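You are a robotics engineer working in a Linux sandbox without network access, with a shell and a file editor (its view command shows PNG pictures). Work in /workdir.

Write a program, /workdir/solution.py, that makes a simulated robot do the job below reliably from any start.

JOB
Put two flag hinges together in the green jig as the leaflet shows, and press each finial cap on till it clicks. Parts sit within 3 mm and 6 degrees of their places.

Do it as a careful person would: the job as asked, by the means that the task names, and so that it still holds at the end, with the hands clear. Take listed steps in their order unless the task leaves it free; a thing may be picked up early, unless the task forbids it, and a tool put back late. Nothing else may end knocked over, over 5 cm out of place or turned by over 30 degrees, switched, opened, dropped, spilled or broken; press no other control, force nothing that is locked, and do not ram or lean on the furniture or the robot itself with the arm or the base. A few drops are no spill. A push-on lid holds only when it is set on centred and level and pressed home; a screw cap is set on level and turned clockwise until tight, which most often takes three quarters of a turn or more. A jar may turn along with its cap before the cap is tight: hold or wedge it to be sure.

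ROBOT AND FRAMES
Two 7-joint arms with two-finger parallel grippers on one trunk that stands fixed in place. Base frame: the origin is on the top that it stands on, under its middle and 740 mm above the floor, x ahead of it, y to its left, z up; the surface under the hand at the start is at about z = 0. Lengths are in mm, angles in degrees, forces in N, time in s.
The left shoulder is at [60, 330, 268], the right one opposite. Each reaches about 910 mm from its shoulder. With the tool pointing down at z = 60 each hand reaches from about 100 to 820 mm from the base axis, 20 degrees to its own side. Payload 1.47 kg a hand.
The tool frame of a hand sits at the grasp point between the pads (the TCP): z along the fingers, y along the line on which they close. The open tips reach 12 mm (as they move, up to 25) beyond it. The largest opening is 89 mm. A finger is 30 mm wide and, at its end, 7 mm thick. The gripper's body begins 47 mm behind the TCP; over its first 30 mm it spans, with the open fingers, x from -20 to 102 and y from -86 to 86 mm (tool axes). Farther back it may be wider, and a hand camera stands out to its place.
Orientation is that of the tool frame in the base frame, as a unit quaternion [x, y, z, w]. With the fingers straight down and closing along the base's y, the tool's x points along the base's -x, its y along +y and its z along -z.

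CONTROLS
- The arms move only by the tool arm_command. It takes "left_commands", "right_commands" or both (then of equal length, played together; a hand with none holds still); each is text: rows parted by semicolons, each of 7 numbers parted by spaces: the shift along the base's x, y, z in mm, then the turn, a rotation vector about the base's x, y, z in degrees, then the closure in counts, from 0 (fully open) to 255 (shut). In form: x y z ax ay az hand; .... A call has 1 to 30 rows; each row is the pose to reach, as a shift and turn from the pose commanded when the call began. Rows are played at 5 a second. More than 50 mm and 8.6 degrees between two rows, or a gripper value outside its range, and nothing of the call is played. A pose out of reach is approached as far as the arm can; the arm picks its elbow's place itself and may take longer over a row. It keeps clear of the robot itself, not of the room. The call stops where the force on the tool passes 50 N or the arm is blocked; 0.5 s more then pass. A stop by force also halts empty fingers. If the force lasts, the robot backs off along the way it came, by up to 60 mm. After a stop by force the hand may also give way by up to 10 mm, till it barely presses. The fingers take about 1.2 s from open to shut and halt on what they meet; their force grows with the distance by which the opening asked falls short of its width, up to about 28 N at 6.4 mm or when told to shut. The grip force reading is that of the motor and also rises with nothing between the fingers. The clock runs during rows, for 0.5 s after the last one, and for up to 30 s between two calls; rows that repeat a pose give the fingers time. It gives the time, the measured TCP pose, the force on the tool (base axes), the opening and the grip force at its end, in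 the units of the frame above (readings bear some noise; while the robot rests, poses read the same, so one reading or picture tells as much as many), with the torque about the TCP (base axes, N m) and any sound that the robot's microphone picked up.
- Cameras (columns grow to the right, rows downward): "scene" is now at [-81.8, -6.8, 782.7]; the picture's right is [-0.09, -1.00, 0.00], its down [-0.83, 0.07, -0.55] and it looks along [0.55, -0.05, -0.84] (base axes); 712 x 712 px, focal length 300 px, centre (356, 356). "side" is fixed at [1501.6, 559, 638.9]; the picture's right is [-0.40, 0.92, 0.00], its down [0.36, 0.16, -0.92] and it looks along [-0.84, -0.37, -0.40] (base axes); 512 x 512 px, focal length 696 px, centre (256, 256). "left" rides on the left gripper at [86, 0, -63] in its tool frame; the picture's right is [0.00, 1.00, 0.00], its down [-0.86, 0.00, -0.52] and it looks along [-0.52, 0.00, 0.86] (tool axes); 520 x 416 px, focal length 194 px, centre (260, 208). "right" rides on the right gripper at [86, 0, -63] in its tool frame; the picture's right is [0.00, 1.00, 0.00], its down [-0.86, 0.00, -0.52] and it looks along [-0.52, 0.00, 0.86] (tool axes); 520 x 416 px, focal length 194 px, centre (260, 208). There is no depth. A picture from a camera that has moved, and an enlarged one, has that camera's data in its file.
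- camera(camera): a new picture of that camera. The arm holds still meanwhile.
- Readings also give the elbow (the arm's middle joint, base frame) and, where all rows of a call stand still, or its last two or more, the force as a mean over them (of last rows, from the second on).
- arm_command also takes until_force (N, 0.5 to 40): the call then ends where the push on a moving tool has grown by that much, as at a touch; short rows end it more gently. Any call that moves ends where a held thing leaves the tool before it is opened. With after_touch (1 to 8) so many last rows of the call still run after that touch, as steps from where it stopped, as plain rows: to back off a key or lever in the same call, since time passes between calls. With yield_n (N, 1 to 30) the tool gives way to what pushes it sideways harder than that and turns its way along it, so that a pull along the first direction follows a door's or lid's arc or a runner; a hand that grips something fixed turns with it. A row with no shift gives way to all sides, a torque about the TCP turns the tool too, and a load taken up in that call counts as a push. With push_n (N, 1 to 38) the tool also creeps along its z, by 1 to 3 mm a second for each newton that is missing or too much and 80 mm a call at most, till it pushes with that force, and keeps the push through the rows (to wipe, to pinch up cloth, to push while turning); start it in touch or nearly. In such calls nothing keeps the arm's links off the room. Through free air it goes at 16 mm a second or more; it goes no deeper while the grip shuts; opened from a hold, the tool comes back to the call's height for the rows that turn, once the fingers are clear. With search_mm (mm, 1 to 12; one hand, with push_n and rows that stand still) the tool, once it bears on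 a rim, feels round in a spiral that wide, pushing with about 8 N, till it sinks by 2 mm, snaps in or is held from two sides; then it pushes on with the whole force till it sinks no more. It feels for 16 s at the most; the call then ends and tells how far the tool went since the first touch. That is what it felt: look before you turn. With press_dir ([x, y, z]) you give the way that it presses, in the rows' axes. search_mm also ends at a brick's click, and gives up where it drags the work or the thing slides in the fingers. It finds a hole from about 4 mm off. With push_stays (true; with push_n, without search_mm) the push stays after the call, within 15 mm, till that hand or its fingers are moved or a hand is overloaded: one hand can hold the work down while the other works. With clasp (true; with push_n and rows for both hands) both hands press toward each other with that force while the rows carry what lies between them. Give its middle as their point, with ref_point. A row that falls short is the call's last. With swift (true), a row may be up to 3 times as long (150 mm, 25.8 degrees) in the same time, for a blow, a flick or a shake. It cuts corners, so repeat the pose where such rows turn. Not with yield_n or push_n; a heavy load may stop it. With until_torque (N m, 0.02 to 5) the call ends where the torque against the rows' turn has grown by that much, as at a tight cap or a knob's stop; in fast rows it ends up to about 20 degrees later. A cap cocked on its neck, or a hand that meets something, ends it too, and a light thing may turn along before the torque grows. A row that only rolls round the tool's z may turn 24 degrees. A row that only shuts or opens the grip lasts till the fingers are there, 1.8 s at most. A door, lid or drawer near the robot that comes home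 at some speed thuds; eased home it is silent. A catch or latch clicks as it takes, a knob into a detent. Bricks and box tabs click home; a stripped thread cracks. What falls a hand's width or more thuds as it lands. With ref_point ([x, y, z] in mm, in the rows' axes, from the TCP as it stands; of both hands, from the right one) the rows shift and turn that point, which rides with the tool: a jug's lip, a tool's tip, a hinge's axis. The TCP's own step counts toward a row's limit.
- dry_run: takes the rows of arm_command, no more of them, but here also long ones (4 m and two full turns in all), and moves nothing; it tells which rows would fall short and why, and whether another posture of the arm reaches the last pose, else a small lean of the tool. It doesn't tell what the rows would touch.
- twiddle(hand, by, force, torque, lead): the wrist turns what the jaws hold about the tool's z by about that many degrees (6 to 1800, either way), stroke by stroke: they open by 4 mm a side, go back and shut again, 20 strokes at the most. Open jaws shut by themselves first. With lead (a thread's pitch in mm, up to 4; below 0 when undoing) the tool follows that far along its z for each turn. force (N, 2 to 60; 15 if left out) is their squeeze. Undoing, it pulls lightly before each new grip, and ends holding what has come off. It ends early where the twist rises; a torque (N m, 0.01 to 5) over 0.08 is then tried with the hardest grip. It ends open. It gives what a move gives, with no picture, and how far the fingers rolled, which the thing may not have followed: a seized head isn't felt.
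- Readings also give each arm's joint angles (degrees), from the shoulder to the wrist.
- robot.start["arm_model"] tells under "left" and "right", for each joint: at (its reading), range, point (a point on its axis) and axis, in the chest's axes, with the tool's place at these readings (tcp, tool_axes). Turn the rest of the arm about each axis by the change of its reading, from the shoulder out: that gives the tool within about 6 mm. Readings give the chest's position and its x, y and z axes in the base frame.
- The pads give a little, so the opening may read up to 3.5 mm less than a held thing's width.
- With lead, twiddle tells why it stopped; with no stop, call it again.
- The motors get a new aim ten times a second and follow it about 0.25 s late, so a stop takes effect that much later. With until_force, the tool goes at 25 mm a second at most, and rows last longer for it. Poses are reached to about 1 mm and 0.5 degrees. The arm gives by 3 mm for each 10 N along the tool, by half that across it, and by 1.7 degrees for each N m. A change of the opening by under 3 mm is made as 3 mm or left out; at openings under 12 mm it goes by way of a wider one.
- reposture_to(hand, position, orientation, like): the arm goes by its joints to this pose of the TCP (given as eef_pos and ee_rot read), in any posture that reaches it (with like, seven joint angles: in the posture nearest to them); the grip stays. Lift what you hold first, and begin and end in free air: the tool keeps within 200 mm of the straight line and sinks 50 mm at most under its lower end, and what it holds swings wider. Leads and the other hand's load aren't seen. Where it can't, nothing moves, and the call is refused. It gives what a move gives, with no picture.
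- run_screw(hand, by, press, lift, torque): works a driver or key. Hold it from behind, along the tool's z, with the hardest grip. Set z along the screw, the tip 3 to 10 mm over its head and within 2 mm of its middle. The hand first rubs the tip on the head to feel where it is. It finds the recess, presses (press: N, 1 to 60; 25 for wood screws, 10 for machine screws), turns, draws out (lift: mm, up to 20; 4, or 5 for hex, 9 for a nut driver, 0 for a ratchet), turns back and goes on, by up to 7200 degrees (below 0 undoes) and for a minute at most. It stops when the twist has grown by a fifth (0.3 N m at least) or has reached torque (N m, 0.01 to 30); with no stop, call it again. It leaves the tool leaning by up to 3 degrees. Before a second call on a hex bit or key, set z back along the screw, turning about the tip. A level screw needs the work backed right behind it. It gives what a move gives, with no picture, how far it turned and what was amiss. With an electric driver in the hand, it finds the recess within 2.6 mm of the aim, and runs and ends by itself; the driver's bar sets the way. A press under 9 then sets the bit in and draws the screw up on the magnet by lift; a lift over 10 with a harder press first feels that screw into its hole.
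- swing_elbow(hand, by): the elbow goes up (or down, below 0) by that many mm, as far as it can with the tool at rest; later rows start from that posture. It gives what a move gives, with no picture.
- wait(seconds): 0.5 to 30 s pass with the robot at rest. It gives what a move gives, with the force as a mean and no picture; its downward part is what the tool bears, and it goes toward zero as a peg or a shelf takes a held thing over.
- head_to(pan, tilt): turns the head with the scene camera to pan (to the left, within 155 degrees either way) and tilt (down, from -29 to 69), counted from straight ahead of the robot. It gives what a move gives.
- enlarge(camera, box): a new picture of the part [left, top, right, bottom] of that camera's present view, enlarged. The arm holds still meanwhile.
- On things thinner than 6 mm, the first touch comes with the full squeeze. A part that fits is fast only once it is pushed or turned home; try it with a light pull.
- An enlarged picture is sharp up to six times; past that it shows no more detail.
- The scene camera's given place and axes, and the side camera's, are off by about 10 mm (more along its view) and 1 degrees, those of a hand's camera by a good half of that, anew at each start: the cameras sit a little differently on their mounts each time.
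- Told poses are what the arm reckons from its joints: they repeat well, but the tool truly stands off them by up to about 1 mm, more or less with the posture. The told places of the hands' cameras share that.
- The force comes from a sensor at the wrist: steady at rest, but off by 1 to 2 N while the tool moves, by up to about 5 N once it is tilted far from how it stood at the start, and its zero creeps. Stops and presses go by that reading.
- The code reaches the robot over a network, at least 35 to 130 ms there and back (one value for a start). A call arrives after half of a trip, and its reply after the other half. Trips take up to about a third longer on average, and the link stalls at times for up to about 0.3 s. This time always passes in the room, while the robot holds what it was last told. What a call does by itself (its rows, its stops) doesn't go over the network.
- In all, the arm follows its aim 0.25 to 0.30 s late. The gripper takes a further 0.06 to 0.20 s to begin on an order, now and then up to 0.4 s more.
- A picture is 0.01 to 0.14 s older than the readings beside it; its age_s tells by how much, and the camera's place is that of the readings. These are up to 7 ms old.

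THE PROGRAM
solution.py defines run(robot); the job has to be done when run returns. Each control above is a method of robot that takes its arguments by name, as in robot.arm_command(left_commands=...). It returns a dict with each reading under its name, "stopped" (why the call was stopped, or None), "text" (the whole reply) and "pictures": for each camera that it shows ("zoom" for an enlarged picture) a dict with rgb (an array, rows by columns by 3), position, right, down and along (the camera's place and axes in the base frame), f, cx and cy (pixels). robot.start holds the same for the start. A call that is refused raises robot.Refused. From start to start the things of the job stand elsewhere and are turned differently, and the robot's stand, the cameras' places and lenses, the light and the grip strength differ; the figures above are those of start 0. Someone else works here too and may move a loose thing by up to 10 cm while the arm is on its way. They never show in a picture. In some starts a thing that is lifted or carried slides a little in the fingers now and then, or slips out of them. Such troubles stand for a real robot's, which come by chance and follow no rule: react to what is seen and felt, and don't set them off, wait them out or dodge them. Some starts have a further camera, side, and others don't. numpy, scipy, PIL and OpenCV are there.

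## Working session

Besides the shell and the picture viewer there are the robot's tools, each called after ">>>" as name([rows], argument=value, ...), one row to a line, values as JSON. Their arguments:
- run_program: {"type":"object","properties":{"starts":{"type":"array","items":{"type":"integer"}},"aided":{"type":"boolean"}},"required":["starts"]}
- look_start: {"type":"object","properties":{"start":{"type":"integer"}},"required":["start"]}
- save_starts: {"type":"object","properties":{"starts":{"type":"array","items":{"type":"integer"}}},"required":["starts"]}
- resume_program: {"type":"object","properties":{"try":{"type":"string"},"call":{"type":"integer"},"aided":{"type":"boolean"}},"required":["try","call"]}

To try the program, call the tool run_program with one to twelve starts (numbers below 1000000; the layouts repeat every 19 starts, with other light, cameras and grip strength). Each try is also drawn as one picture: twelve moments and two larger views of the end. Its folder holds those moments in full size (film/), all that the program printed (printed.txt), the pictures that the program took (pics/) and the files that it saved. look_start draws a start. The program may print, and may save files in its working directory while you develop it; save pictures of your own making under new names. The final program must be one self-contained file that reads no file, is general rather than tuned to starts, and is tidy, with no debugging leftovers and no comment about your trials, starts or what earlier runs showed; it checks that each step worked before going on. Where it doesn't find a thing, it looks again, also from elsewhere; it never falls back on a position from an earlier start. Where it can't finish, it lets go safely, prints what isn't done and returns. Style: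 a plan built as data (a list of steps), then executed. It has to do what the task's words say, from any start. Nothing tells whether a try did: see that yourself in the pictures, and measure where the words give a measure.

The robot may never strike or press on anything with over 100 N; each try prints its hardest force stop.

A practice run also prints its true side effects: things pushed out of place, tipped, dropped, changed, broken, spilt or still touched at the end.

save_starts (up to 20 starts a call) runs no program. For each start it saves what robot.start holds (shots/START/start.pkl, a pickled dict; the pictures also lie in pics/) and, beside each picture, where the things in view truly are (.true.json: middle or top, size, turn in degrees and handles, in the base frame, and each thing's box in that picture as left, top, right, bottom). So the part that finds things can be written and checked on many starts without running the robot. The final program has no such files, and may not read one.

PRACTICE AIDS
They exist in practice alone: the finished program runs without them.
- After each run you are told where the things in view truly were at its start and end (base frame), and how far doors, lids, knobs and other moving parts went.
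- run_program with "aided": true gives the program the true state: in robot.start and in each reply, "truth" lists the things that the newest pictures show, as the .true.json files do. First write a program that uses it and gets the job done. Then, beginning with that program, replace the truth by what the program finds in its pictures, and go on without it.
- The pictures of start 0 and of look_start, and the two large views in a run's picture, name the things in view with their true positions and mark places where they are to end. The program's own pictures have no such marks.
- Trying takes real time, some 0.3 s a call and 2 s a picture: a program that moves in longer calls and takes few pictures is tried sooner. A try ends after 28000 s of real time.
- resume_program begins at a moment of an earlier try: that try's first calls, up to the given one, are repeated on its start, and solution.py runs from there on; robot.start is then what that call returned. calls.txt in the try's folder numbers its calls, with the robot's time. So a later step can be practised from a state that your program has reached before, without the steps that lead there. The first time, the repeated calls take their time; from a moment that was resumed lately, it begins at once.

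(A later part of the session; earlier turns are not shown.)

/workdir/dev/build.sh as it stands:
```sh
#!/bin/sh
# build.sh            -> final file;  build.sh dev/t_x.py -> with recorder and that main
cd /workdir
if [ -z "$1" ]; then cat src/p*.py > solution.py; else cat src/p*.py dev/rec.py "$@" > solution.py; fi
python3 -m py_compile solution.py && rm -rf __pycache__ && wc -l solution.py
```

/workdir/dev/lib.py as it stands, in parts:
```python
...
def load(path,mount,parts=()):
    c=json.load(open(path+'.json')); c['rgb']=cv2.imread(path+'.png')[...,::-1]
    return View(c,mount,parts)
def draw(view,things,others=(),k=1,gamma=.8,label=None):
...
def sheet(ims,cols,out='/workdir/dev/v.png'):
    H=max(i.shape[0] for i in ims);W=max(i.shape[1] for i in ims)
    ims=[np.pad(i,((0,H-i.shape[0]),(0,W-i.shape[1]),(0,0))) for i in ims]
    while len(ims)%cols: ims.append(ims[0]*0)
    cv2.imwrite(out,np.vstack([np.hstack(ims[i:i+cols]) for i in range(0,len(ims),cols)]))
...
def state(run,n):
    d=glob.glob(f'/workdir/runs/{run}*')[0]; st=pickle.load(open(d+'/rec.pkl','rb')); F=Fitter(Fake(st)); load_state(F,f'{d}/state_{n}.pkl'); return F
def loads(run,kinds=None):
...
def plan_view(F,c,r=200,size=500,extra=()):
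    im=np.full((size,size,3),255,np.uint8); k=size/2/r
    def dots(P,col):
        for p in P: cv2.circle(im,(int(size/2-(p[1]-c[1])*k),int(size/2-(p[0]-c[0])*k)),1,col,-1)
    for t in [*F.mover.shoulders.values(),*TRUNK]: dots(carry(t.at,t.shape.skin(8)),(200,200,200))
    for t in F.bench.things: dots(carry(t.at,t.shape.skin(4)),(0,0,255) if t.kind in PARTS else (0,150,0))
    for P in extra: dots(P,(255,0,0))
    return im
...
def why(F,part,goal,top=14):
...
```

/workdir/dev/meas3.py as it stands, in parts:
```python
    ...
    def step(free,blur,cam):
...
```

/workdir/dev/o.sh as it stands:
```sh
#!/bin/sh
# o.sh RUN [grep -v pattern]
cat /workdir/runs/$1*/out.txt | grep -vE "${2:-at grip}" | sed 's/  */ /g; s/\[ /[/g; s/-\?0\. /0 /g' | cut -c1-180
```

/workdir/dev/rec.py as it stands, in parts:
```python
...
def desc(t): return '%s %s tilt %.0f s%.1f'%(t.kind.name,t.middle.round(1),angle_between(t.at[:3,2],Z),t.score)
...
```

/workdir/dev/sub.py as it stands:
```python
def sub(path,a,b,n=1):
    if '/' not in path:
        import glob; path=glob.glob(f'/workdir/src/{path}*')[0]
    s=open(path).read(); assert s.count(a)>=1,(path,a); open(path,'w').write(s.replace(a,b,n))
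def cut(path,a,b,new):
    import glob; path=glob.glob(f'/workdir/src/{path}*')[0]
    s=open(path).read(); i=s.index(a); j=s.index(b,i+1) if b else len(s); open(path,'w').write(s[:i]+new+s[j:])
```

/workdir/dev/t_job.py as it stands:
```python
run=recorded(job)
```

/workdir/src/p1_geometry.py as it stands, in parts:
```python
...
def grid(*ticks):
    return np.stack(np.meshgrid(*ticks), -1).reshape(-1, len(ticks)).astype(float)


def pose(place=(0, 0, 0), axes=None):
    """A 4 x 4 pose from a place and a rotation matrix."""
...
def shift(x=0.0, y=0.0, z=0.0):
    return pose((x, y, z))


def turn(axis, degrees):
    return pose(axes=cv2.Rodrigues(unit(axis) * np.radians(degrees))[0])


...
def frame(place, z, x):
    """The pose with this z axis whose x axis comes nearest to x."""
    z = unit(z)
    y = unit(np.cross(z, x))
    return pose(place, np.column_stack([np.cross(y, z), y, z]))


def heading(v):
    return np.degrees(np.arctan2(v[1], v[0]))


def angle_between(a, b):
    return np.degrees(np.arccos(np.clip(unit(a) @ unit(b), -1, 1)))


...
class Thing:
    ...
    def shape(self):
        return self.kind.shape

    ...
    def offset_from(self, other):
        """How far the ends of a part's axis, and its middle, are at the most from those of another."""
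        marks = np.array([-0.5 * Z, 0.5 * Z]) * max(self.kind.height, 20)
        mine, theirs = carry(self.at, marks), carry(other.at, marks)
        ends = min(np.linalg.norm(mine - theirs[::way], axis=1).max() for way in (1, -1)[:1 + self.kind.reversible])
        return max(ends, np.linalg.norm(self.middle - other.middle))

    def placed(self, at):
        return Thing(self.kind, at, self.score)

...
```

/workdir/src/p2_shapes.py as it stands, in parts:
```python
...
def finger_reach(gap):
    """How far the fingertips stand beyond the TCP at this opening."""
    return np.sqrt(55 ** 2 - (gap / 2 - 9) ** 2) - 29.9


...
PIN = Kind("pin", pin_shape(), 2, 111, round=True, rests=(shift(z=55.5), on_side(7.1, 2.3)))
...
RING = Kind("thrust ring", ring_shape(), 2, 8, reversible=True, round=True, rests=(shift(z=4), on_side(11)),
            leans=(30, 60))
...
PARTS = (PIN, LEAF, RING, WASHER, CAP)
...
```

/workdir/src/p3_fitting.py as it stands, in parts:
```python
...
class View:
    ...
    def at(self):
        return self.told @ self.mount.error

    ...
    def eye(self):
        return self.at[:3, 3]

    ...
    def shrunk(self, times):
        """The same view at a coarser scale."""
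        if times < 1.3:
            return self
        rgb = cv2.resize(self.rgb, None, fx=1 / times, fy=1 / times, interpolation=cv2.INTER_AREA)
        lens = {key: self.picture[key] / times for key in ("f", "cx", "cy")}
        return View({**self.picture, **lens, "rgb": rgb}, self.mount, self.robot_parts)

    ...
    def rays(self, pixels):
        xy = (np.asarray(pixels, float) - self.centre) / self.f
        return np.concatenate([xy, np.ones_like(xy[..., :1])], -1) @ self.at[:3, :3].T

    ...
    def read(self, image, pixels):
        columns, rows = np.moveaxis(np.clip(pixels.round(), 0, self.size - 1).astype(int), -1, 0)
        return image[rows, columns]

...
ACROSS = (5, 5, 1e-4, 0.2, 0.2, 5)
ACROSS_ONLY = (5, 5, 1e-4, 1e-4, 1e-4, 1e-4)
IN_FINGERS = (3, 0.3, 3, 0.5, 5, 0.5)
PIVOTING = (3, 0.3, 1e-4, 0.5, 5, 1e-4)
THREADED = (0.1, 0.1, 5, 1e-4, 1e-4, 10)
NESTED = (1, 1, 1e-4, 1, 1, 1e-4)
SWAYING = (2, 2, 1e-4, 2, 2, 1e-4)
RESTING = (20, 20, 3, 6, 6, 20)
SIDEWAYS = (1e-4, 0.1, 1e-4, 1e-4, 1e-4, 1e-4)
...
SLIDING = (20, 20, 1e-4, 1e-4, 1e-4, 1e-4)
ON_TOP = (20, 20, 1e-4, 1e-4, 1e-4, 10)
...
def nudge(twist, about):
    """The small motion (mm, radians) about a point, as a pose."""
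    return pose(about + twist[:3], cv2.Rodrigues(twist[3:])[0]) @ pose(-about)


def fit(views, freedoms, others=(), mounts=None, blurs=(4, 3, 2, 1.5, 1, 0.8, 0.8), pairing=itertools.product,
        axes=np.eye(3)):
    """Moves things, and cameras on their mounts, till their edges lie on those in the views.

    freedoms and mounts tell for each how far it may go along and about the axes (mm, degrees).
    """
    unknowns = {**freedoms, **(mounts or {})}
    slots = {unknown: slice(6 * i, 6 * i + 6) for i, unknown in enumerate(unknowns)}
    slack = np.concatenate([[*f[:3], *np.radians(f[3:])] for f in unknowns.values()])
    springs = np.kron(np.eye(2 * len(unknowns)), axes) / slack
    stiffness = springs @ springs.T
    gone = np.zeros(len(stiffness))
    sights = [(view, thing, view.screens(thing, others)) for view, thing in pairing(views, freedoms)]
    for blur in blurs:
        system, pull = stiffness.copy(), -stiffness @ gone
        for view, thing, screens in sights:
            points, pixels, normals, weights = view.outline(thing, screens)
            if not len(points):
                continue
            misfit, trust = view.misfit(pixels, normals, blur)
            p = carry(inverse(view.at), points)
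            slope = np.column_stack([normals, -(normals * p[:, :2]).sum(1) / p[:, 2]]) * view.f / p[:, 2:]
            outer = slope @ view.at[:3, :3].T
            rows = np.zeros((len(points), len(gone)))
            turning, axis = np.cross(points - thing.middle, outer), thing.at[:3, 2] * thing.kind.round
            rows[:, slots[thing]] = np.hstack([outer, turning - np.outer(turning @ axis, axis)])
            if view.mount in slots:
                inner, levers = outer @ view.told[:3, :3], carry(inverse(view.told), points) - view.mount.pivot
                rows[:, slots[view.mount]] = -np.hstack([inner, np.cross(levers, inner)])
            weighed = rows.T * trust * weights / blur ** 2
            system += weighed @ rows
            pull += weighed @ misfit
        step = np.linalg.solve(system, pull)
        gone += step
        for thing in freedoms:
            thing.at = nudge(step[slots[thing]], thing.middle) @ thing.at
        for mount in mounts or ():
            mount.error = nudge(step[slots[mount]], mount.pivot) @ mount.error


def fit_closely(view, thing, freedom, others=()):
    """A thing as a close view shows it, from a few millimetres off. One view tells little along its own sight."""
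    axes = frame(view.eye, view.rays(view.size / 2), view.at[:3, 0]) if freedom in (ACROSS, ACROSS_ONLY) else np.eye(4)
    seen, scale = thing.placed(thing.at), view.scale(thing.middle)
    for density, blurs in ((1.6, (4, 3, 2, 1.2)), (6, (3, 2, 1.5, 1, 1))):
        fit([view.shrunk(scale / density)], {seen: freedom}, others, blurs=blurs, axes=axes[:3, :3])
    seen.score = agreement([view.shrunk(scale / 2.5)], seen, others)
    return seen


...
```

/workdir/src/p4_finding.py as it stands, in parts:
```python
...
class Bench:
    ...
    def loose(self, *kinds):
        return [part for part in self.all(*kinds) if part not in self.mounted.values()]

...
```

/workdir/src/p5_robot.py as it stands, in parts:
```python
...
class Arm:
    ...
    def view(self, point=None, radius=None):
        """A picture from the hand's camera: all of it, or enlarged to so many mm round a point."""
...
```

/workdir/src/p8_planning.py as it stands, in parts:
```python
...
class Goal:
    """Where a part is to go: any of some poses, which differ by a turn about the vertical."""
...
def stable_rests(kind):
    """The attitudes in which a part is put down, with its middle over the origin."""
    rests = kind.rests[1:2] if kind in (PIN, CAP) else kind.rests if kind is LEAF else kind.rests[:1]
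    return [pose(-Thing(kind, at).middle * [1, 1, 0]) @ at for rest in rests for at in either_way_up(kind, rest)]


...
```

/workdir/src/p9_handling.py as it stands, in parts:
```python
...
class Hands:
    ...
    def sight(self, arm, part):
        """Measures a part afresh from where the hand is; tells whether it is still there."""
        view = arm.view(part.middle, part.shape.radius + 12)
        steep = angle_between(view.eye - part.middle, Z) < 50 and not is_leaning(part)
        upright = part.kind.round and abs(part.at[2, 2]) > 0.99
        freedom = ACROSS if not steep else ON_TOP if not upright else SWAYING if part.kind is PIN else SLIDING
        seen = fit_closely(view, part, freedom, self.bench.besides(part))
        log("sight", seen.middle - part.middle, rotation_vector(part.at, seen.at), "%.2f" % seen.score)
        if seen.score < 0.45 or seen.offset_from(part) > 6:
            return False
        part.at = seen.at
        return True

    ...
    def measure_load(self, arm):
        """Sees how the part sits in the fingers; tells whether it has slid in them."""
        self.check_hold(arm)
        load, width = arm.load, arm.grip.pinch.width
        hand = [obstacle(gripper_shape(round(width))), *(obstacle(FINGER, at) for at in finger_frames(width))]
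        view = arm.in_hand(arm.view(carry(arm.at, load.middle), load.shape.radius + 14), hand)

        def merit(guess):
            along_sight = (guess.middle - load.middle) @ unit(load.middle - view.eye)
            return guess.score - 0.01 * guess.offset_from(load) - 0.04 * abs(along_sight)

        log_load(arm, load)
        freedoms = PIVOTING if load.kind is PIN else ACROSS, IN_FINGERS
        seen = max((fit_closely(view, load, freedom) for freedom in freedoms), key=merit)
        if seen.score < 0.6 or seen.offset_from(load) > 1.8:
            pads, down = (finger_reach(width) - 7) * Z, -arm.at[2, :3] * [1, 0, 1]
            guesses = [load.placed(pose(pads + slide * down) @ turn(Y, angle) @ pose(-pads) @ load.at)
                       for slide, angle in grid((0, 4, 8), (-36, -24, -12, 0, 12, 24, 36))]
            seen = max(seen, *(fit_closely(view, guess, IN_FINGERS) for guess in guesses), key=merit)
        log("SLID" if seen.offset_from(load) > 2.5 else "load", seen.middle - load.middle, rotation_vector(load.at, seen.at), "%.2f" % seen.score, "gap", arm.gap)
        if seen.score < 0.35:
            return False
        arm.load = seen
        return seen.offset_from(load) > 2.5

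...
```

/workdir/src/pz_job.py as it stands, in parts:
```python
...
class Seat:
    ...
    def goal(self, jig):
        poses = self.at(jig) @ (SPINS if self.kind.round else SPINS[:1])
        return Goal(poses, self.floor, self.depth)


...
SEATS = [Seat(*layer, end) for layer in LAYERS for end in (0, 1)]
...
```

```bash
cd /workdir && sh dev/o.sh 027_start12 "at grip|\| off|examined" | head -120
```

```text
== 0 find the jig and set up the cameras 0.0
== 55 find the parts 89.0
== 152 make room for the hinges 407.7
jig [335.6 299.8 41. ] tilt 0 s0.6
== 152 put the pin of hinge 1 in its place 407.7
 152 transfer right pin [153.5 193.4 59.5] tilt 1 s0.0 w 10 21 hold [-8.5 0 40.3] tilts 15 15 cost 7.7 to [384. 348. 63.] cpu 243
REFUSED reposture_to it found no way there; nothing moved
REFUSED reposture_to it found no way there; nothing moved
REFUSED reposture_to it found no way there; nothing moved
 160 LINE instead it fell short
 160 TROUBLE the right arm stopped on its way: it fell short
Trying to put the pin of hinge 1 in its place: the right arm stopped on its way: it fell short.
== 173 put the pin of hinge 1 in its place 463.2
 173 transfer right pin [152.3 193.2 59.5] tilt 0 s0.0 w 10 21 hold [8.5 0 40.3] tilts -15 -15 cost 8.5 to [384. 348. 64.] cpu 264
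 182 sight [-1.2 1.7 0 ] [1.1 1.1 0 ] 0.82
 184 sight [-2.1 1.7 0 ] [-2.1 -2.1 0 ] 0.85
REFUSED reposture_to it found no way there; nothing moved
REFUSED reposture_to it found no way there; nothing moved
 194 SLID [3.2 0 3.3] [0 -3. 0.] 0.68 gap 10.0
 196 SLID [1.6 0 -0.5] [0 -1.9 0 ] 0.66 gap 10.0
 197 aim [0 0.4 0.2] 0.91
 199 lowered 4.7 of 9
 200 SEARCHED [-1.9 2.5 4. ]
 204 SLID [3.8 0 0.7] [-0.1 5.4 0 ] 0.64 gap 10.0
 206 SLID [-2.1 0 -2.6] [0.1 4.2 0 ] 0.73 gap 10.0
 207 aim [-0.1 0.7 0.2] 0.80
 209 lowered 5.7 of 9
 210 SEARCHED [-2.9 1.7 5.4]
 214 SLID [1.4 0 -1.6] [0.1 3.7 -0.1] 0.71 gap 10.0
 216 load [0.9 0 -0.2] [0 -1.3 0 ] 0.71 gap 10.0
 217 aim [-0.3 0.5 0.1] 0.85
 219 lowered 5.8 of 9
 220 SEARCHED [-0.8 1.6 4.8]
 222 TROUBLE the pin does not come to rest where it should
 226 SLID [-0.7 -0.2 2.1] [-0.2 8.9 0.1] 0.75 gap 10.0
 228 SLID [-1.8 0.1 0 ] [0.3 3. 0 ] 0.65 gap 10.0
 230 lowered -3.1 of 0
Trying to put the pin of hinge 1 in its place: the pin does not come to rest where it should.
== 236 put the pin of hinge 1 in its place 612.5
 236 transfer right pin [120.4 154.8 59.5] tilt 0 s0.0 w 10 21 hold [-8.5 0 40.3] tilts 15 15 cost 5.2 to [384. 348. 64.] cpu 271
 239 sight [0 -0.3 0 ] [-0.4 0.3 0 ] 0.81
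 241 sight [-0.4 0 0 ] [0.1 -0.1 0 ] 0.81
 249 load [0.5 0.1 0.2] [0 0.5 0 ] 0.84 gap 10.0
 250 aim [-0.2 0.8 -0.1] 0.90
 252 lowered 0.5 of 9
 255 check [0 0.3 -0.1] [0 0 0.] 0.89
== 255 put the pin of hinge 2 in its place 644.1
 255 transfer right pin [308.7 -100 55.5] tilt 0 s3.9 w 10 21 hold [4.3 0 40.9] tilts -8 -8 cost 3.8 to [287. 252. 64.] cpu 273
 258 sight [-0.1 0.1 0 ] [-0.2 0.1 0 ] 0.87
 260 sight [0.1 0.2 0 ] [0.2 -0.2 0 ] 0.89
 266 load [-0.1 0.1 0 ] [0 -0.1 0 ] 0.79 gap 10.0
 267 aim [0.5 0.6 -0.1] 0.83
 269 lowered -0.0 of 9
 272 check [0 0.3 0 ] [0 0.2 -0.1] 0.72
== 272 put the lower leaf of hinge 1 in its place 670.5
 272 transfer left leaf [491.5 476.4 32. ] tilt 0 s7.1 w 3 14 hold [27.1 0 33.2] tilts 15 15 cost 8.6 to [384. 348. 38.] cpu 274
 280 sight [1. -0.3 0 ] [0 0 -0.2] 0.74
 282 sight [-0.2 -0.5 0 ] [0 0 0.3] 0.78
 288 SLID [-1.5 0 3.4] [0 -2.2 -0.1] 0.79 gap 2.8
 290 load [0 -0.2 0 ] [-0.2 0 0.6] 0.79 gap 2.8
 291 aim [-0.8 0.9 0 ] 0.85
 294 lowered -2.0 of 101
 297 check [-0.2 0 0 ] [0 0 0.2] 0.90
== 297 put the lower leaf of hinge 2 in its place 716.5
 297 transfer left leaf [480.9 607.2 20 ] tilt 0 s7.1 w 18 29 hold [-7.8 0 32.5] tilts 30 30 cost 14.9 to [287. 252. 38.] cpu 291
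 300 sight [-2.1 0 0 ] [0 0 -0.1] 0.78
 302 sight [0.2 0.3 0 ] [0 0 0.] 0.77
 308 SLID [0.5 -0.4 1. ] [0.7 3.8 -0.2] 0.74 gap 18.0
 310 load [0 0 -0.] [0 0 -0.1] 0.69 gap 18.0
 311 aim [-0.1 0.6 0 ] 0.67
 313 lowered 99.6 of 101
 314 PROBE (0, 3)
 315 lowered 91.6 of 101
 316 SEARCHED [-2.9 -1.6 12. ]
 319 check [-1. -0.1 0.1] [-0.2 -0.2 -0.6] 0.77
 323 on pin leaf [270.3 235.8 39.1] tilt 0 s0.7 0.7361367351619867 1.242231334909957
== 323 put the thrust ring of hinge 1 in its place 779.8
 323 transfer left thrust ring [282.1 422.1 4. ] tilt 0 s9.3 w 22 33 hold [-12. 0 22.3] tilts 15 15 cost 8.8 to [384. 348. 62.] cpu 306
 326 sight [-1.6 0.4 0 ] [0 0 -0.] 0.63
 328 sight [0.4 0.2 0 ] [0 0 -0.] 0.72
 334 load [-0.7 0 -0.7] [0.2 0.2 -0.2] 0.68 gap 21.2
 335 aim [-0.7 0.2 -0.1] 0.76
 337 lowered 0.4 of 61
 340 check [0.2 -0.5 -0.1] [0 -0.2 0.9] 0.65
== 340 put the thrust ring of hinge 2 in its place 822.0
Trying to put the thrust ring of hinge 2 in its place: there is no way to take a thrust ring there.
== 340 put the thrust ring of hinge 2 in its place 822.0
Trying to put the thrust ring of hinge 2 in its place: there is no way to take a thrust ring there.
== 340 put the thrust ring of hinge 2 in its place 822.0
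Trying to put the thrust ring of hinge 2 in its place: there is no way to take a thrust ring there.
== 340 put the thrust ring of hinge 2 in its place 822.0
Trying to put the thrust ring of hinge 2 in its place: there is no way to take a thrust ring there.
== 340 put the thrust ring of hinge 2 in its place 822.0
Trying to put the thrust ring of hinge 2 in its place: there is no way to take a thrust ring there.
== 340 put the thrust ring of hinge 2 in its place 822.0
Trying to put the thrust ring of hinge 2 in its place: there is no way to take a thrust ring there.
RESULT Not done: put the thrust ring of hinge 2 in its place 856.2 clicks 0
wall 1321 cpu 387
```

```bash
cd /workdir && cat > dev/e_x.py <<'E'
exec(open('/workdir/dev/lib.py').read())
F=state('027_start12',340)
for t in F.bench.loose(*PARTS): print(desc(t), heading(t.at[:,0]).round(), heading(t.at[:,2]).round())
p=F.bench.loose(RING)[0]
why(F,p,SEATS[5].goal(F.bench.jig))
why(F,p,Goal(stable_rests(RING)[0][None],0.2))
ims=[plan_view(F,p.middle,60,400),plan_view(F,p.middle,300,400)]
for n,v,t,c,x,tool in loads('027_start12',['pin']):
    print(n,'believed',t.middle,'true',c,x and x.get('tilt'),'tool tilt',angle_between(tool[:3,2],-Z).round(1), 'bel tilt',angle_between((tool@t.at)[:3,2],Z).round(1))
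    if len(ims)<6: ims.append(cv2.resize(draw(v,[t]),(400,320)))
ims=[np.pad(i,((0,400-i.shape[0]),(0,0),(0,0))) for i in ims]
sheet(ims,3)
E
python3 dev/e_x.py; sed -n '182,201p' runs/027_start12/cmds.txt | cut -c1-230
```

```text
cap [416.  206.8   8.7] tilt 90 s10.7 166.0 166.0
leaf [636.3 431.4  20. ] tilt 0 s7.9 -144.0 -35.0
washer [57.4 78.6 28. ] tilt 0 s0.0 -130.0 -88.0
thrust ring [ 68.8 157.6  11.3] tilt 60 s3.4 143.0 143.0
washer [ 87.1 114.8  28. ] tilt 0 s0.0 -130.0 -129.0
leaf [601.  610.9  20. ] tilt 0 s7.7 116.0 -136.0
cap [180.3 -48.2   8.7] tilt 90 s10.5 79.0 -101.0
[((22, 'pin board12'), 172), ((22, 'table'), 68)]
[((22, 'no posture'), 26), ((22, 'sweep'), 30), ((22, 'table'), 64)]
194 believed [ 8.54  0.   40.33] true [13.82  0.37 39.47] 2 tool tilt 15.0 bel tilt 0.1
196 believed [11.79  0.03 43.62] true [13.77  0.11 39.09] 1 tool tilt 12.0 bel tilt 0.2
204 believed [13.41  0.04 43.11] true [15.95  0.55 38.08] 9 tool tilt 12.3 bel tilt 2.1
206 believed [17.26  0.04 43.78] true [15.98  0.57 37.9 ] 6 tool tilt 15.6 bel tilt 0.2
214 believed [15.11  0.05 41.21] true [16.45  0.17 35.99] 10 tool tilt 15.7 bel tilt 4.1
216 believed [16.52  0.02 39.6 ] true [16.93 -0.07 37.24] 2 tool tilt 23.2 bel tilt 0.3
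226 believed [17.39  0.05 39.37] true [18.11 -0.27 35.17] 10 tool tilt 22.1 bel tilt 0.2
228 believed [16.71 -0.18 41.44] true [18.53 -0.21 34.48] 1 tool tilt 31.1 bel tilt 0.1
249 believed [-8.54  0.   40.33] true [-7.61 -0.38 41.24] 1 tool tilt 15.1 bel tilt 0.1
266 believed [ 4.31  0.   40.92] true [ 4.29 -0.61 40.79] 0 tool tilt 7.4 bel tilt 0.1
182 enlarge {'camera': 'right', 'box': [179, 108, 339, 236]}
183 492.4 arm_ r 4  -11.57 9.86 -58.37 1.08 1.11 -0.00 195 {'until_force': 5.0} -> [162.3, 185.5, 138.8] F [0.3, 0.0, -0.1] gap 20.5 0.1   
184 enlarge {'camera': 'right', 'box': [153, 114, 365, 283]}
185 494.8 arm_ r 8  -11.43 9.71 -33.41 -2.09 -2.14 0.00 195 {'until_force': 5.0} -> [151.2, 195.9, 105.5] F [0.2, 0.0, 0.1] gap 20.5 0.0   
186 496.2 arm_ r 4  -0.90 0.72 -4.86 0.00 0.00 0.00 195 {'until_force': 5.0} -> [150.1, 196.2, 100.6] F [0.2, 0.0, -0.1] gap 20.5 0.1   
187 497.7 arm_ r 1 0.00 0.00 0.00 0.00 0.00 0.00 255  -> [149.8, 196.2, 100.5] F [0.0, -0.2, -0.2] gap 10.0 27.8   
188 500.0 arm_ r 8  14.43 -11.56 97.83 0.00 0.00 0.00 255  -> [163.1, 185.5, 192.9] F [0.1, 0.2, -0.6] gap 10.0 28.0   
189 501.7 repo r 1   -> [222.8, 207.3, 213.0] F [0.2, 0.0, -1.1] gap 10.0 28.1 dq 1  
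190 502.9 repo r 1   -> [284.8, 220.8, 234.6] F [0.2, 0.0, -1.2] gap 10.0 27.8 dq 1  
191 505.4 repo r 1   -> [386.0, 214.7, 230.7] F [0.1, 0.3, -0.4] gap 10.0 28.1 dq 3  
192 507.8 repo r 1   -> [481.5, 162.6, 224.2] F [-0.3, -0.1, -0.5] gap 10.0 28.1 dq 3  
193 509.4 repo r 1   -> [371.9, 341.3, 169.7] F [-0.1, 0.4, -0.6] gap 10.0 27.5 dq 3  
194 enlarge {'camera': 'right', 'box': [121, 117, 399, 340]}
195 511.3 repo r 1   -> [378.8, 342.8, 173.1] F [0.2, 0.3, -0.8] gap 10.0 27.6 dq 3  
196 enlarge {'camera': 'right', 'box': [122, 111, 398, 332]}
197 enlarge {'camera': 'right', 'box': [216, 118, 303, 187]}
198 513.5 arm_ r 4  8.93 9.22 -44.33 -1.30 1.32 -0.00 255  -> [388.2, 352.1, 130.1] F [0.2, 0.3, -0.2] gap 10.0 27.7   
199 516.9 arm_ r 21  0.00 0.00 -29.00 -0.00 0.00 0.00 255 {'until_force': 5.0} -> [388.2, 352.1, 113.0] F [0.6, 0.6, 0.7] gap 10.0 28.0  STOP stopped in row 14 (right hand): the force on the tool changed by as much as was asked; t
200 534.1 arm_ r 1 0.00 0.00 0.00 0.00 0.00 0.00 255 {'push_n': 10, 'search_mm': 4} -> [386.0, 354.5, 112.3] F [-1.0, 0.4, 7.3] gap 10.0 27.9   the right tool went since the first touch: [-2.5, 2.2, -0.7]
201 535.4 arm_ r 3  1.92 -2.52 17.00 -0.60 -0.02 -2.05 255  -> [389.1, 350.0, 122.1] F [0.2, 0.4, -0.9] gap 10.0 28.0   
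```

View /workdir/dev/v.png

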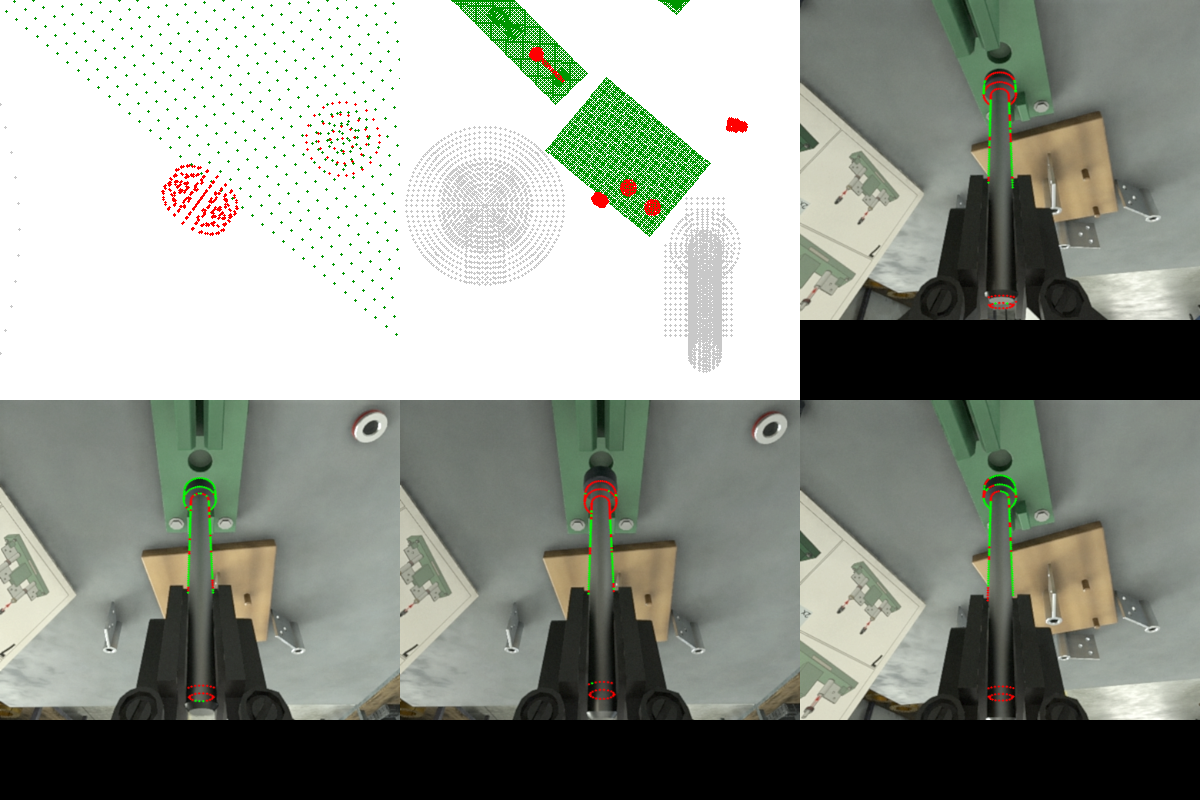

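```bash
cd /workdir && sh dev/o.sh 027_start11 "at grip|\| off" | sed -n '/pin of hinge 1/,/lower leaf of hinge 1/p' | head -50; cat > dev/e_x.py <<'E'
exec(open('/workdir/dev/lib.py').read())
for n,v,t,c,x,tool in loads('027_start11',['pin']):
    print(n,'believed',t.middle,'true',c,x and x.get('tilt'),'tool tilt',angle_between(tool[:3,2],-Z).round(1), 'bel tilt',angle_between((tool@t.at)[:3,2],Z).round(1))
E
python3 dev/e_x.py; sed -n '168,174p' runs/027_start11/cmds.txt | cut -c1-200
```

```text
== 134 put the pin of hinge 1 in its place 367.7
 134 transfer right pin [459. -469.8 59.5] tilt 2 s0.0 w 10 21 hold [-4.3 0 40.9] tilts 6 7 cost 5.0 to [288. -252. 63.] cpu 224
 137 sight [0.8 -1.8 0 ] [-1.1 -0.9 0 ] 0.79
 139 sight [0.5 0.8 0 ] [0.7 -0.4 0 ] 0.83
 146 SLID [0.5 0.1 1.8] [-0.1 2.4 0 ] 0.71 gap 9.6
 148 load [0 0 -0.] [0 0 -0.] 0.76 gap 9.6
 149 aim [0.5 -0.3 0 ] 0.78
 151 lowered -1.9 of 9
 154 check [0.6 -0.4 0 ] [0.1 -0.3 0.4] 0.72
== 154 put the pin of hinge 2 in its place 409.7
 154 transfer right pin [495.3 -507. 59.5] tilt 0 s0.0 w 10 21 hold [0 0 41.] tilts -0 0 cost 2.5 to [385. -348. 64.] cpu 225
 157 sight [2.2 2. 0 ] [1.8 -2.2 0 ] 0.77
 159 sight [-0.3 0.1 -0.1] [0.1 0 -0.1] 0.86
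 165 SLID [2.5 0 5.7] [-0.1 0.5 0 ] 0.75 gap 10.1
 167 load [0.2 0 0.6] [0 -0.6 0 ] 0.72 gap 10.1
 168 aim [0.6 -0.3 0.1] 0.76
 170 lowered 1.6 of 9
 173 check [-2. -2.6 -1.2] [0.5 0.6 -2.1] 0.15
 177 on pin pin [384.8 -347.9 63.3] tilt 0 s0.1 0.12978835095963412 0.20501525547989727
 177 TROUBLE the pin is not seen in its place
 253 examined pin [437.6 -318.6 19.6] tilt 98 s5.0 True
 259 examined leaf [879.2 -785.6 5.8] tilt 90 s3.6 False
 266 examined leaf [140.4 38.1 20 ] tilt 0 s6.7 True
Trying to put the pin of hinge 2 in its place: the pin is not seen in its place.
== 266 put the pin of hinge 2 in its place 752.4
 266 transfer right pin [437.6 -318.6 19.6] tilt 98 s5.0 w 10 21 hold [-32.7 0 16.4] tilts -0 5 cost 24.7 to [336. 82. 7.] cpu 448
 269 sight [-0.1 -0.2 0.2] [-0.7 -0.7 -1.5] 0.43
 270 TROUBLE the pin is not seen where it was
 274 examined pin [437.4 -319.3 17.7] tilt 100 s5.2 True
Trying to put the pin of hinge 2 in its place: the pin is not seen where it was.
== 274 put the pin of hinge 2 in its place 764.0
 274 transfer right pin [437.4 -319.3 17.7] tilt 100 s5.2 w 10 21 hold [-32.7 0 16.4] tilts -3 5 cost 22.8 to [315. 61. 7.] cpu 451
 277 sight [-0.1 0 0 ] [-0.2 0 -0.2] 0.41
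 279 sight [-0.8 0.7 -0.1] [-0.3 0.4 0.2] 0.39
 287 load [-0.4 -0.1 0 ] [-0.5 -2.4 0 ] 0.65 gap 10.1
 289 lowered 1.4 of 0
 291 transfer right pin [315.1 60.7 7.1] tilt 92 s0.0 w 10 21 hold [3.7 0 30.4] tilts 40 -53 cost 20.5 to [385. -348. 64.] cpu 453
 294 sight [1.2 -0.6 0 ] [0 0 2.3] 0.44
 295 TROUBLE the pin is not seen where it was
 299 examined pin [317.2 59.6 7. ] tilt 92 s7.2 True
Trying to put the pin of hinge 2 in its place: the pin is not seen where it was.
== 299 put the pin of hinge 2 in its place 805.2
 299 transfer right pin [317.2 59.6 7. ] tilt 92 s7.2 w 10 21 hold [3.7 0 30.4] tilts 40 -52 cost 18.9 to [385. -348. 64.] cpu 457
 302 sight [-0.6 -0.1 0 ] [0 0 0.] 0.43
 304 sight [-0.7 0.1 0 ] [0 0 -0.4] 0.38
 307 skim True -0.09642287845562691 [0.5 0.4 0.3]
 315 load [-1.2 0 0 ] [-0.7 -0.4 0 ] 0.66 gap 10.1
 316 aim [0.1 -0.1 -0.2] 0.92
 318 lowered 0.4 of 9
 321 check [0.3 -0.1 0.1] [0 -0.1 0 ] 0.83
146 believed [-4.31  0.   40.92] true [-0.6   0.05 40.57] 2 tool tilt 7.6 bel tilt 0.1
148 believed [-3.84  0.05 42.76] true [-1.6  -0.31 41.22] 1 tool tilt 5.1 bel tilt 0.2
165 believed [ 0.    0.   40.95] true [ 4.56  0.23 40.12] 3 tool tilt 0.3 bel tilt 0.3
167 believed [ 2.49  0.03 46.61] true [ 4.93 -0.09 39.77] 2 tool tilt 0.5 bel tilt 0.2
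287 believed [-32.72  -0.    16.4 ] true [-33.41  -0.74  18.2 ] 95 tool tilt 5.3 bel tilt 92.2
315 believed [ 3.69  0.   30.44] true [ 3.4   0.88 30.21] 0 tool tilt 52.5 bel tilt 0.0
168 enlarge {'camera': 'right', 'box': [217, 135, 304, 204]}
169 428.5 arm_ r 3  1.43 0.39 -44.42 -0.39 0.44 -0.00 255  -> [387.8, -346.8, 131.9] F [0.4, 0.3, -0.4] gap 10.1 28.1   
170 432.0 arm_ r 21  0.00 0.00 -29.00 -0.00 -0.00 0.00 255 {'until_force': 5.0} -> [388.2, -346.9, 112.3] F [-0.2, 0.5, -0.1] gap 10.1 27.5  STOP stopped in row 14 (right hand): the force on the tool 
171 433.9 arm_ r 1 0.00 0.00 0.00 0.00 0.00 0.00 195  -> [387.1, -345.9, 112.3] F [0.5, 0.0, 0.1] gap 20.9 0.0   
172 436.1 arm_ r 8  -0.29 -0.34 100.00 0.00 0.00 0.00 195  -> [386.6, -346.4, 212.1] F [0.5, 0.5, 0.1] gap 20.9 0.1   
173 enlarge {'camera': 'right', 'box': [188, 115, 333, 231]}
174 437.9 repo r 1   -> [439.4, -294.2, 269.9] F [0.5, 0.1, -0.1] gap 20.9 0.0 dq 2  
```

```bash
cd /workdir && cat > /tmp/ed.py <<'E'
exec(open('/workdir/dev/sub.py').read())
sub('p3','''        axes=np.eye(3)):
    """Moves things''','''        axes=np.eye(3), pivot=None):
    """Moves things''')
sub('p3','''about the axes (mm, degrees).
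''','''about the axes (mm, degrees).
    Things turn about the pivot, or else about their middles.
''')
sub('p3','''    for blur in blurs:
        system, pull = stiffness.copy(), -stiffness @ gone
''','''    for blur in blurs:
        system, pull = stiffness.copy(), -stiffness @ gone
        pivots = {thing: thing.middle if pivot is None else pivot for thing in freedoms}
''')
sub('p3','np.cross(points - thing.middle, outer)','np.cross(points - pivots[thing], outer)')
sub('p3','nudge(step[slots[thing]], thing.middle)','nudge(step[slots[thing]], pivots[thing])')
cut('p3','def fit_closely','    seen.score','''def fit_closely(view, thing, freedom, others=(), **options):
    """A thing as a close view shows it, from a few millimetres off. One view tells little along its own sight."""
    if freedom in (ACROSS, ACROSS_ONLY):
        options["axes"] = frame(view.eye, view.rays(view.size / 2), view.at[:3, 0])[:3, :3]
    seen, scale = thing.placed(thing.at), view.scale(thing.middle)
    for density, blurs in ((1.6, (4, 3, 2, 1.2)), (6, (3, 2, 1.5, 1, 1))):
        fit([view.shrunk(scale / density)], {seen: freedom}, others, blurs=blurs, **options)
''')
sub('p3','PIVOTING = (3, 0.3, 1e-4, 0.5, 5, 1e-4)','DANGLING = (0.1, 0.3, 5, 0.5, 5, 1e-4)')
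sub('p3','SWAYING = (2, 2, 1e-4, 2, 2, 1e-4)\n','')
sub('p9','''        upright = part.kind.round and abs(part.at[2, 2]) > 0.99
        freedom = ACROSS if not steep else ON_TOP if not upright else SWAYING if part.kind is PIN else SLIDING
''','''        freedom = ACROSS if not steep else SLIDING if part.kind.round and abs(part.at[2, 2]) > 0.99 else ON_TOP
''')
sub('p9','''        freedoms = PIVOTING if load.kind is PIN else ACROSS, IN_FINGERS
        seen = max((fit_closely(view, load, freedom) for freedom in freedoms), key=merit)
''','''        seen = max(fit_closely(view, load, ACROSS), fit_closely(view, load, IN_FINGERS), key=merit)
''')
sub('p9','seen.score < 0.45 or seen.offset_from(part) > 6','seen.score < 0.35 or seen.offset_from(part) > 6')
E
python3 /tmp/ed.py; sh dev/build.sh dev/t_job.py
cat > dev/e_x.py <<'E'
exec(open('/workdir/dev/lib.py').read())
ims=[]
for r in sorted(glob.glob('/workdir/runs/02[67]_*')):
  for n,v,t,c,x,tool in loads(r.split('/')[-1],['pin']):
    if c is None: continue
    if r.endswith('start12') and 194<n<240: t=t0
    if r.endswith('start11') and n in (148,167): t=t0
    t0=t
    pads=(finger_reach(10)-7)*Z; tt=time.time()
    G=[t.placed(pose(pads)@turn(Y,a)@pose(-pads)@t.at@shift(z=-s)) for s,a in grid((-3,0,3,6,9),(-15,-10,-5,0,5,10,15))]
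    G=[fit_closely(v,g,DANGLING,axes=g.at[:3,:3],pivot=pads) for g in G]
    G.sort(key=lambda g:-g.score+0.003*g.offset_from(t)); b=G[0]; o=next((g for g in G if g.offset_from(b)>2.5),b)
    print(r[-10:],n,'off plan',c-t.middle,'err',b.middle-c,'tilt',angle_between((tool@b.at)[:3,2],Z).round(1),x.get('tilt'),'s %.2f next %.2f'%(b.score,o.score),'%.1fs'%(time.time()-tt))
E
python3 dev/e_x.py
```

```text
2597 solution.py
026_start3 135 off plan [ 2.27 -0.6  -1.19] err [-1.43  0.49  1.47] tilt 1.7 1 s 0.73 next 0.69 0.6s
026_start3 137 off plan [ 0.36  0.26 -0.33] err [-0.33 -0.27  0.33] tilt 0.4 0 s 0.70 next 0.69 0.5s
026_start3 160 off plan [-1.36 -0.14 -0.26] err [ 0.92  0.25 -0.44] tilt 0.7 0 s 0.83 next 0.82 0.6s
026_start4 153 off plan [-0.99  0.23 -0.12] err [0.52 0.02 1.3 ] tilt 1.7 0 s 0.83 next 0.80 0.6s
026_start4 170 off plan [-1.33 -0.21  0.28] err [ 0.48  0.15 -0.67] tilt 1.5 1 s 0.79 next 0.80 0.6s
026_start5 188 off plan [-1.89 -0.26  1.22] err [ 0.93  0.42 -1.59] tilt 1.8 0 s 0.80 next 0.79 0.6s
026_start5 190 off plan [-0.12  0.08  2.64] err [-0.04 -0.08 -0.66] tilt 1.3 0 s 0.84 next 0.81 0.6s
026_start5 223 off plan [-0.38  0.68  0.74] err [ 0.1  -0.67 -0.83] tilt 0.5 1 s 0.81 next 0.76 0.6s
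026_start6 206 off plan [ 0.63 -0.38  0.04] err [-0.32  0.23  0.7 ] tilt 0.5 0 s 0.79 next 0.75 0.5s
026_start6 223 off plan [0.71 0.2  0.44] err [-0.62 -0.21  0.83] tilt 0.2 0 s 0.80 next 0.75 0.5s
026_start7 170 off plan [-0.08 -0.11 -0.53] err [-0.36  0.3  -0.12] tilt 0.8 1 s 0.85 next 0.79 0.5s
026_start7 196 off plan [-0.53  0.05  0.45] err [ 0.4   0.08 -1.01] tilt 0.7 1 s 0.78 next 0.75 0.5s
026_start8 92 off plan [-0.69 -0.4  -0.16] err [ 0.39  0.41 -1.02] tilt 0.6 0 s 0.84 next 0.76 0.5s
026_start8 127 off plan [ 0.22 -0.02 -0.25] err [-0.42 -0.05 -0.31] tilt 0.4 0 s 0.86 next 0.80 0.5s
27_start10 187 off plan [ 0.54 -0.14  1.11] err [-0.15  0.24 -1.08] tilt 1.2 1 s 0.78 next 0.70 0.6s
27_start10 208 off plan [ 1.42 -0.17  0.24] err [-0.89  0.01 -0.09] tilt 1.1 1 s 0.70 next 0.65 0.6s
27_start11 146 off plan [ 3.7   0.05 -0.35] err [-2.88  0.    1.81] tilt 2.3 2 s 0.71 next 0.66 0.5s
27_start11 148 off plan [ 2.71 -0.31  0.3 ] err [-1.89  0.32  1.1 ] tilt 0.3 1 s 0.76 next 0.70 0.5s
27_start11 165 off plan [ 4.56  0.23 -0.83] err [-2.78 -0.2   2.09] tilt 4.2 3 s 0.74 next 0.72 0.6s
27_start11 167 off plan [ 4.93 -0.09 -1.19] err [-3.22  0.1   2.47] tilt 3.6 2 s 0.72 next 0.70 0.5s
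27_start11 287 off plan [-0.7  -0.74  1.81] err [ 1.23  0.69 -2.66] tilt 93.9 95 s 0.61 next 0.57 0.5s
27_start11 315 off plan [-0.3   0.88 -0.23] err [ 0.1  -0.98  1.53] tilt 5.6 0 s 0.69 next 0.67 0.6s
27_start12 194 off plan [ 5.28  0.37 -0.86] err [-4.28 -0.35  2.38] tilt 1.1 2 s 0.69 next 0.67 0.6s
27_start12 196 off plan [ 5.23  0.11 -1.24] err [-4.05 -0.1   2.62] tilt 4.0 1 s 0.66 next 0.61 0.6s
27_start12 204 off plan [ 7.41  0.55 -2.25] err [-3.32 -0.61  1.41] tilt 12.3 9 s 0.74 next 0.65 0.6s
27_start12 206 off plan [ 7.43  0.57 -2.43] err [-3.38 -0.52  1.66] tilt 8.7 6 s 0.78 next 0.70 0.6s
27_start12 214 off plan [ 7.91  0.17 -4.34] err [-2.35 -0.14  3.47] tilt 11.7 10 s 0.71 next 0.68 0.5s
27_start12 216 off plan [ 8.39 -0.07 -3.09] err [-2.8   0.09  2.24] tilt 4.1 2 s 0.67 next 0.64 0.6s
27_start12 226 off plan [ 9.57 -0.27 -5.16] err [-1.27  0.09  6.02] tilt 8.8 10 s 0.76 next 0.72 0.6s
27_start12 228 off plan [ 9.99 -0.21 -5.85] err [-1.47  0.07  6.79] tilt 0.6 1 s 0.70 next 0.54 0.6s
27_start12 249 off plan [ 0.93 -0.38  0.91] err [-0.86  0.48 -0.27] tilt 0.8 1 s 0.84 next 0.76 0.6s
27_start12 266 off plan [-0.01 -0.61 -0.13] err [-0.06  0.72  0.15] tilt 0.1 0 s 0.79 next 0.78 0.6s
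027_start5 189 off plan [ 0.37 -0.37  0.72] err [ 0.05  0.47 -0.11] tilt 1.0 2 s 0.86 next 0.81 0.5s
027_start5 206 off plan [1.7  0.4  0.55] err [-1.06 -0.45  0.55] tilt 1.6 2 s 0.81 next 0.73 0.6s
027_start6 194 off plan [ 0.81 -0.37 -0.25] err [-0.04  0.22  1.26] tilt 1.8 1 s 0.84 next 0.77 0.6s
027_start6 196 off plan [ 0.87 -0.54 -0.03] err [-0.84  0.53  0.06] tilt 0.1 1 s 0.81 next 0.76 0.6s
027_start6 213 off plan [ 2.53 -0.44  0.86] err [-0.98  0.44  0.81] tilt 3.7 3 s 0.80 next 0.75 0.6s
027_start6 215 off plan [ 1.24 -0.37 -0.69] err [-1.24  0.37  0.7 ] tilt 0.3 1 s 0.81 next 0.77 0.6s
027_start9 80 off plan [ 1.88  0.85 -0.47] err [-1.54 -1.1   3.95] tilt 1.2 0 s 0.77 next 0.74 0.5s
027_start9 105 off plan [ 0.54 -0.43 -0.37] err [-0.58  0.5   0.56] tilt 0.1 0 s 0.86 next 0.76 0.6s
```

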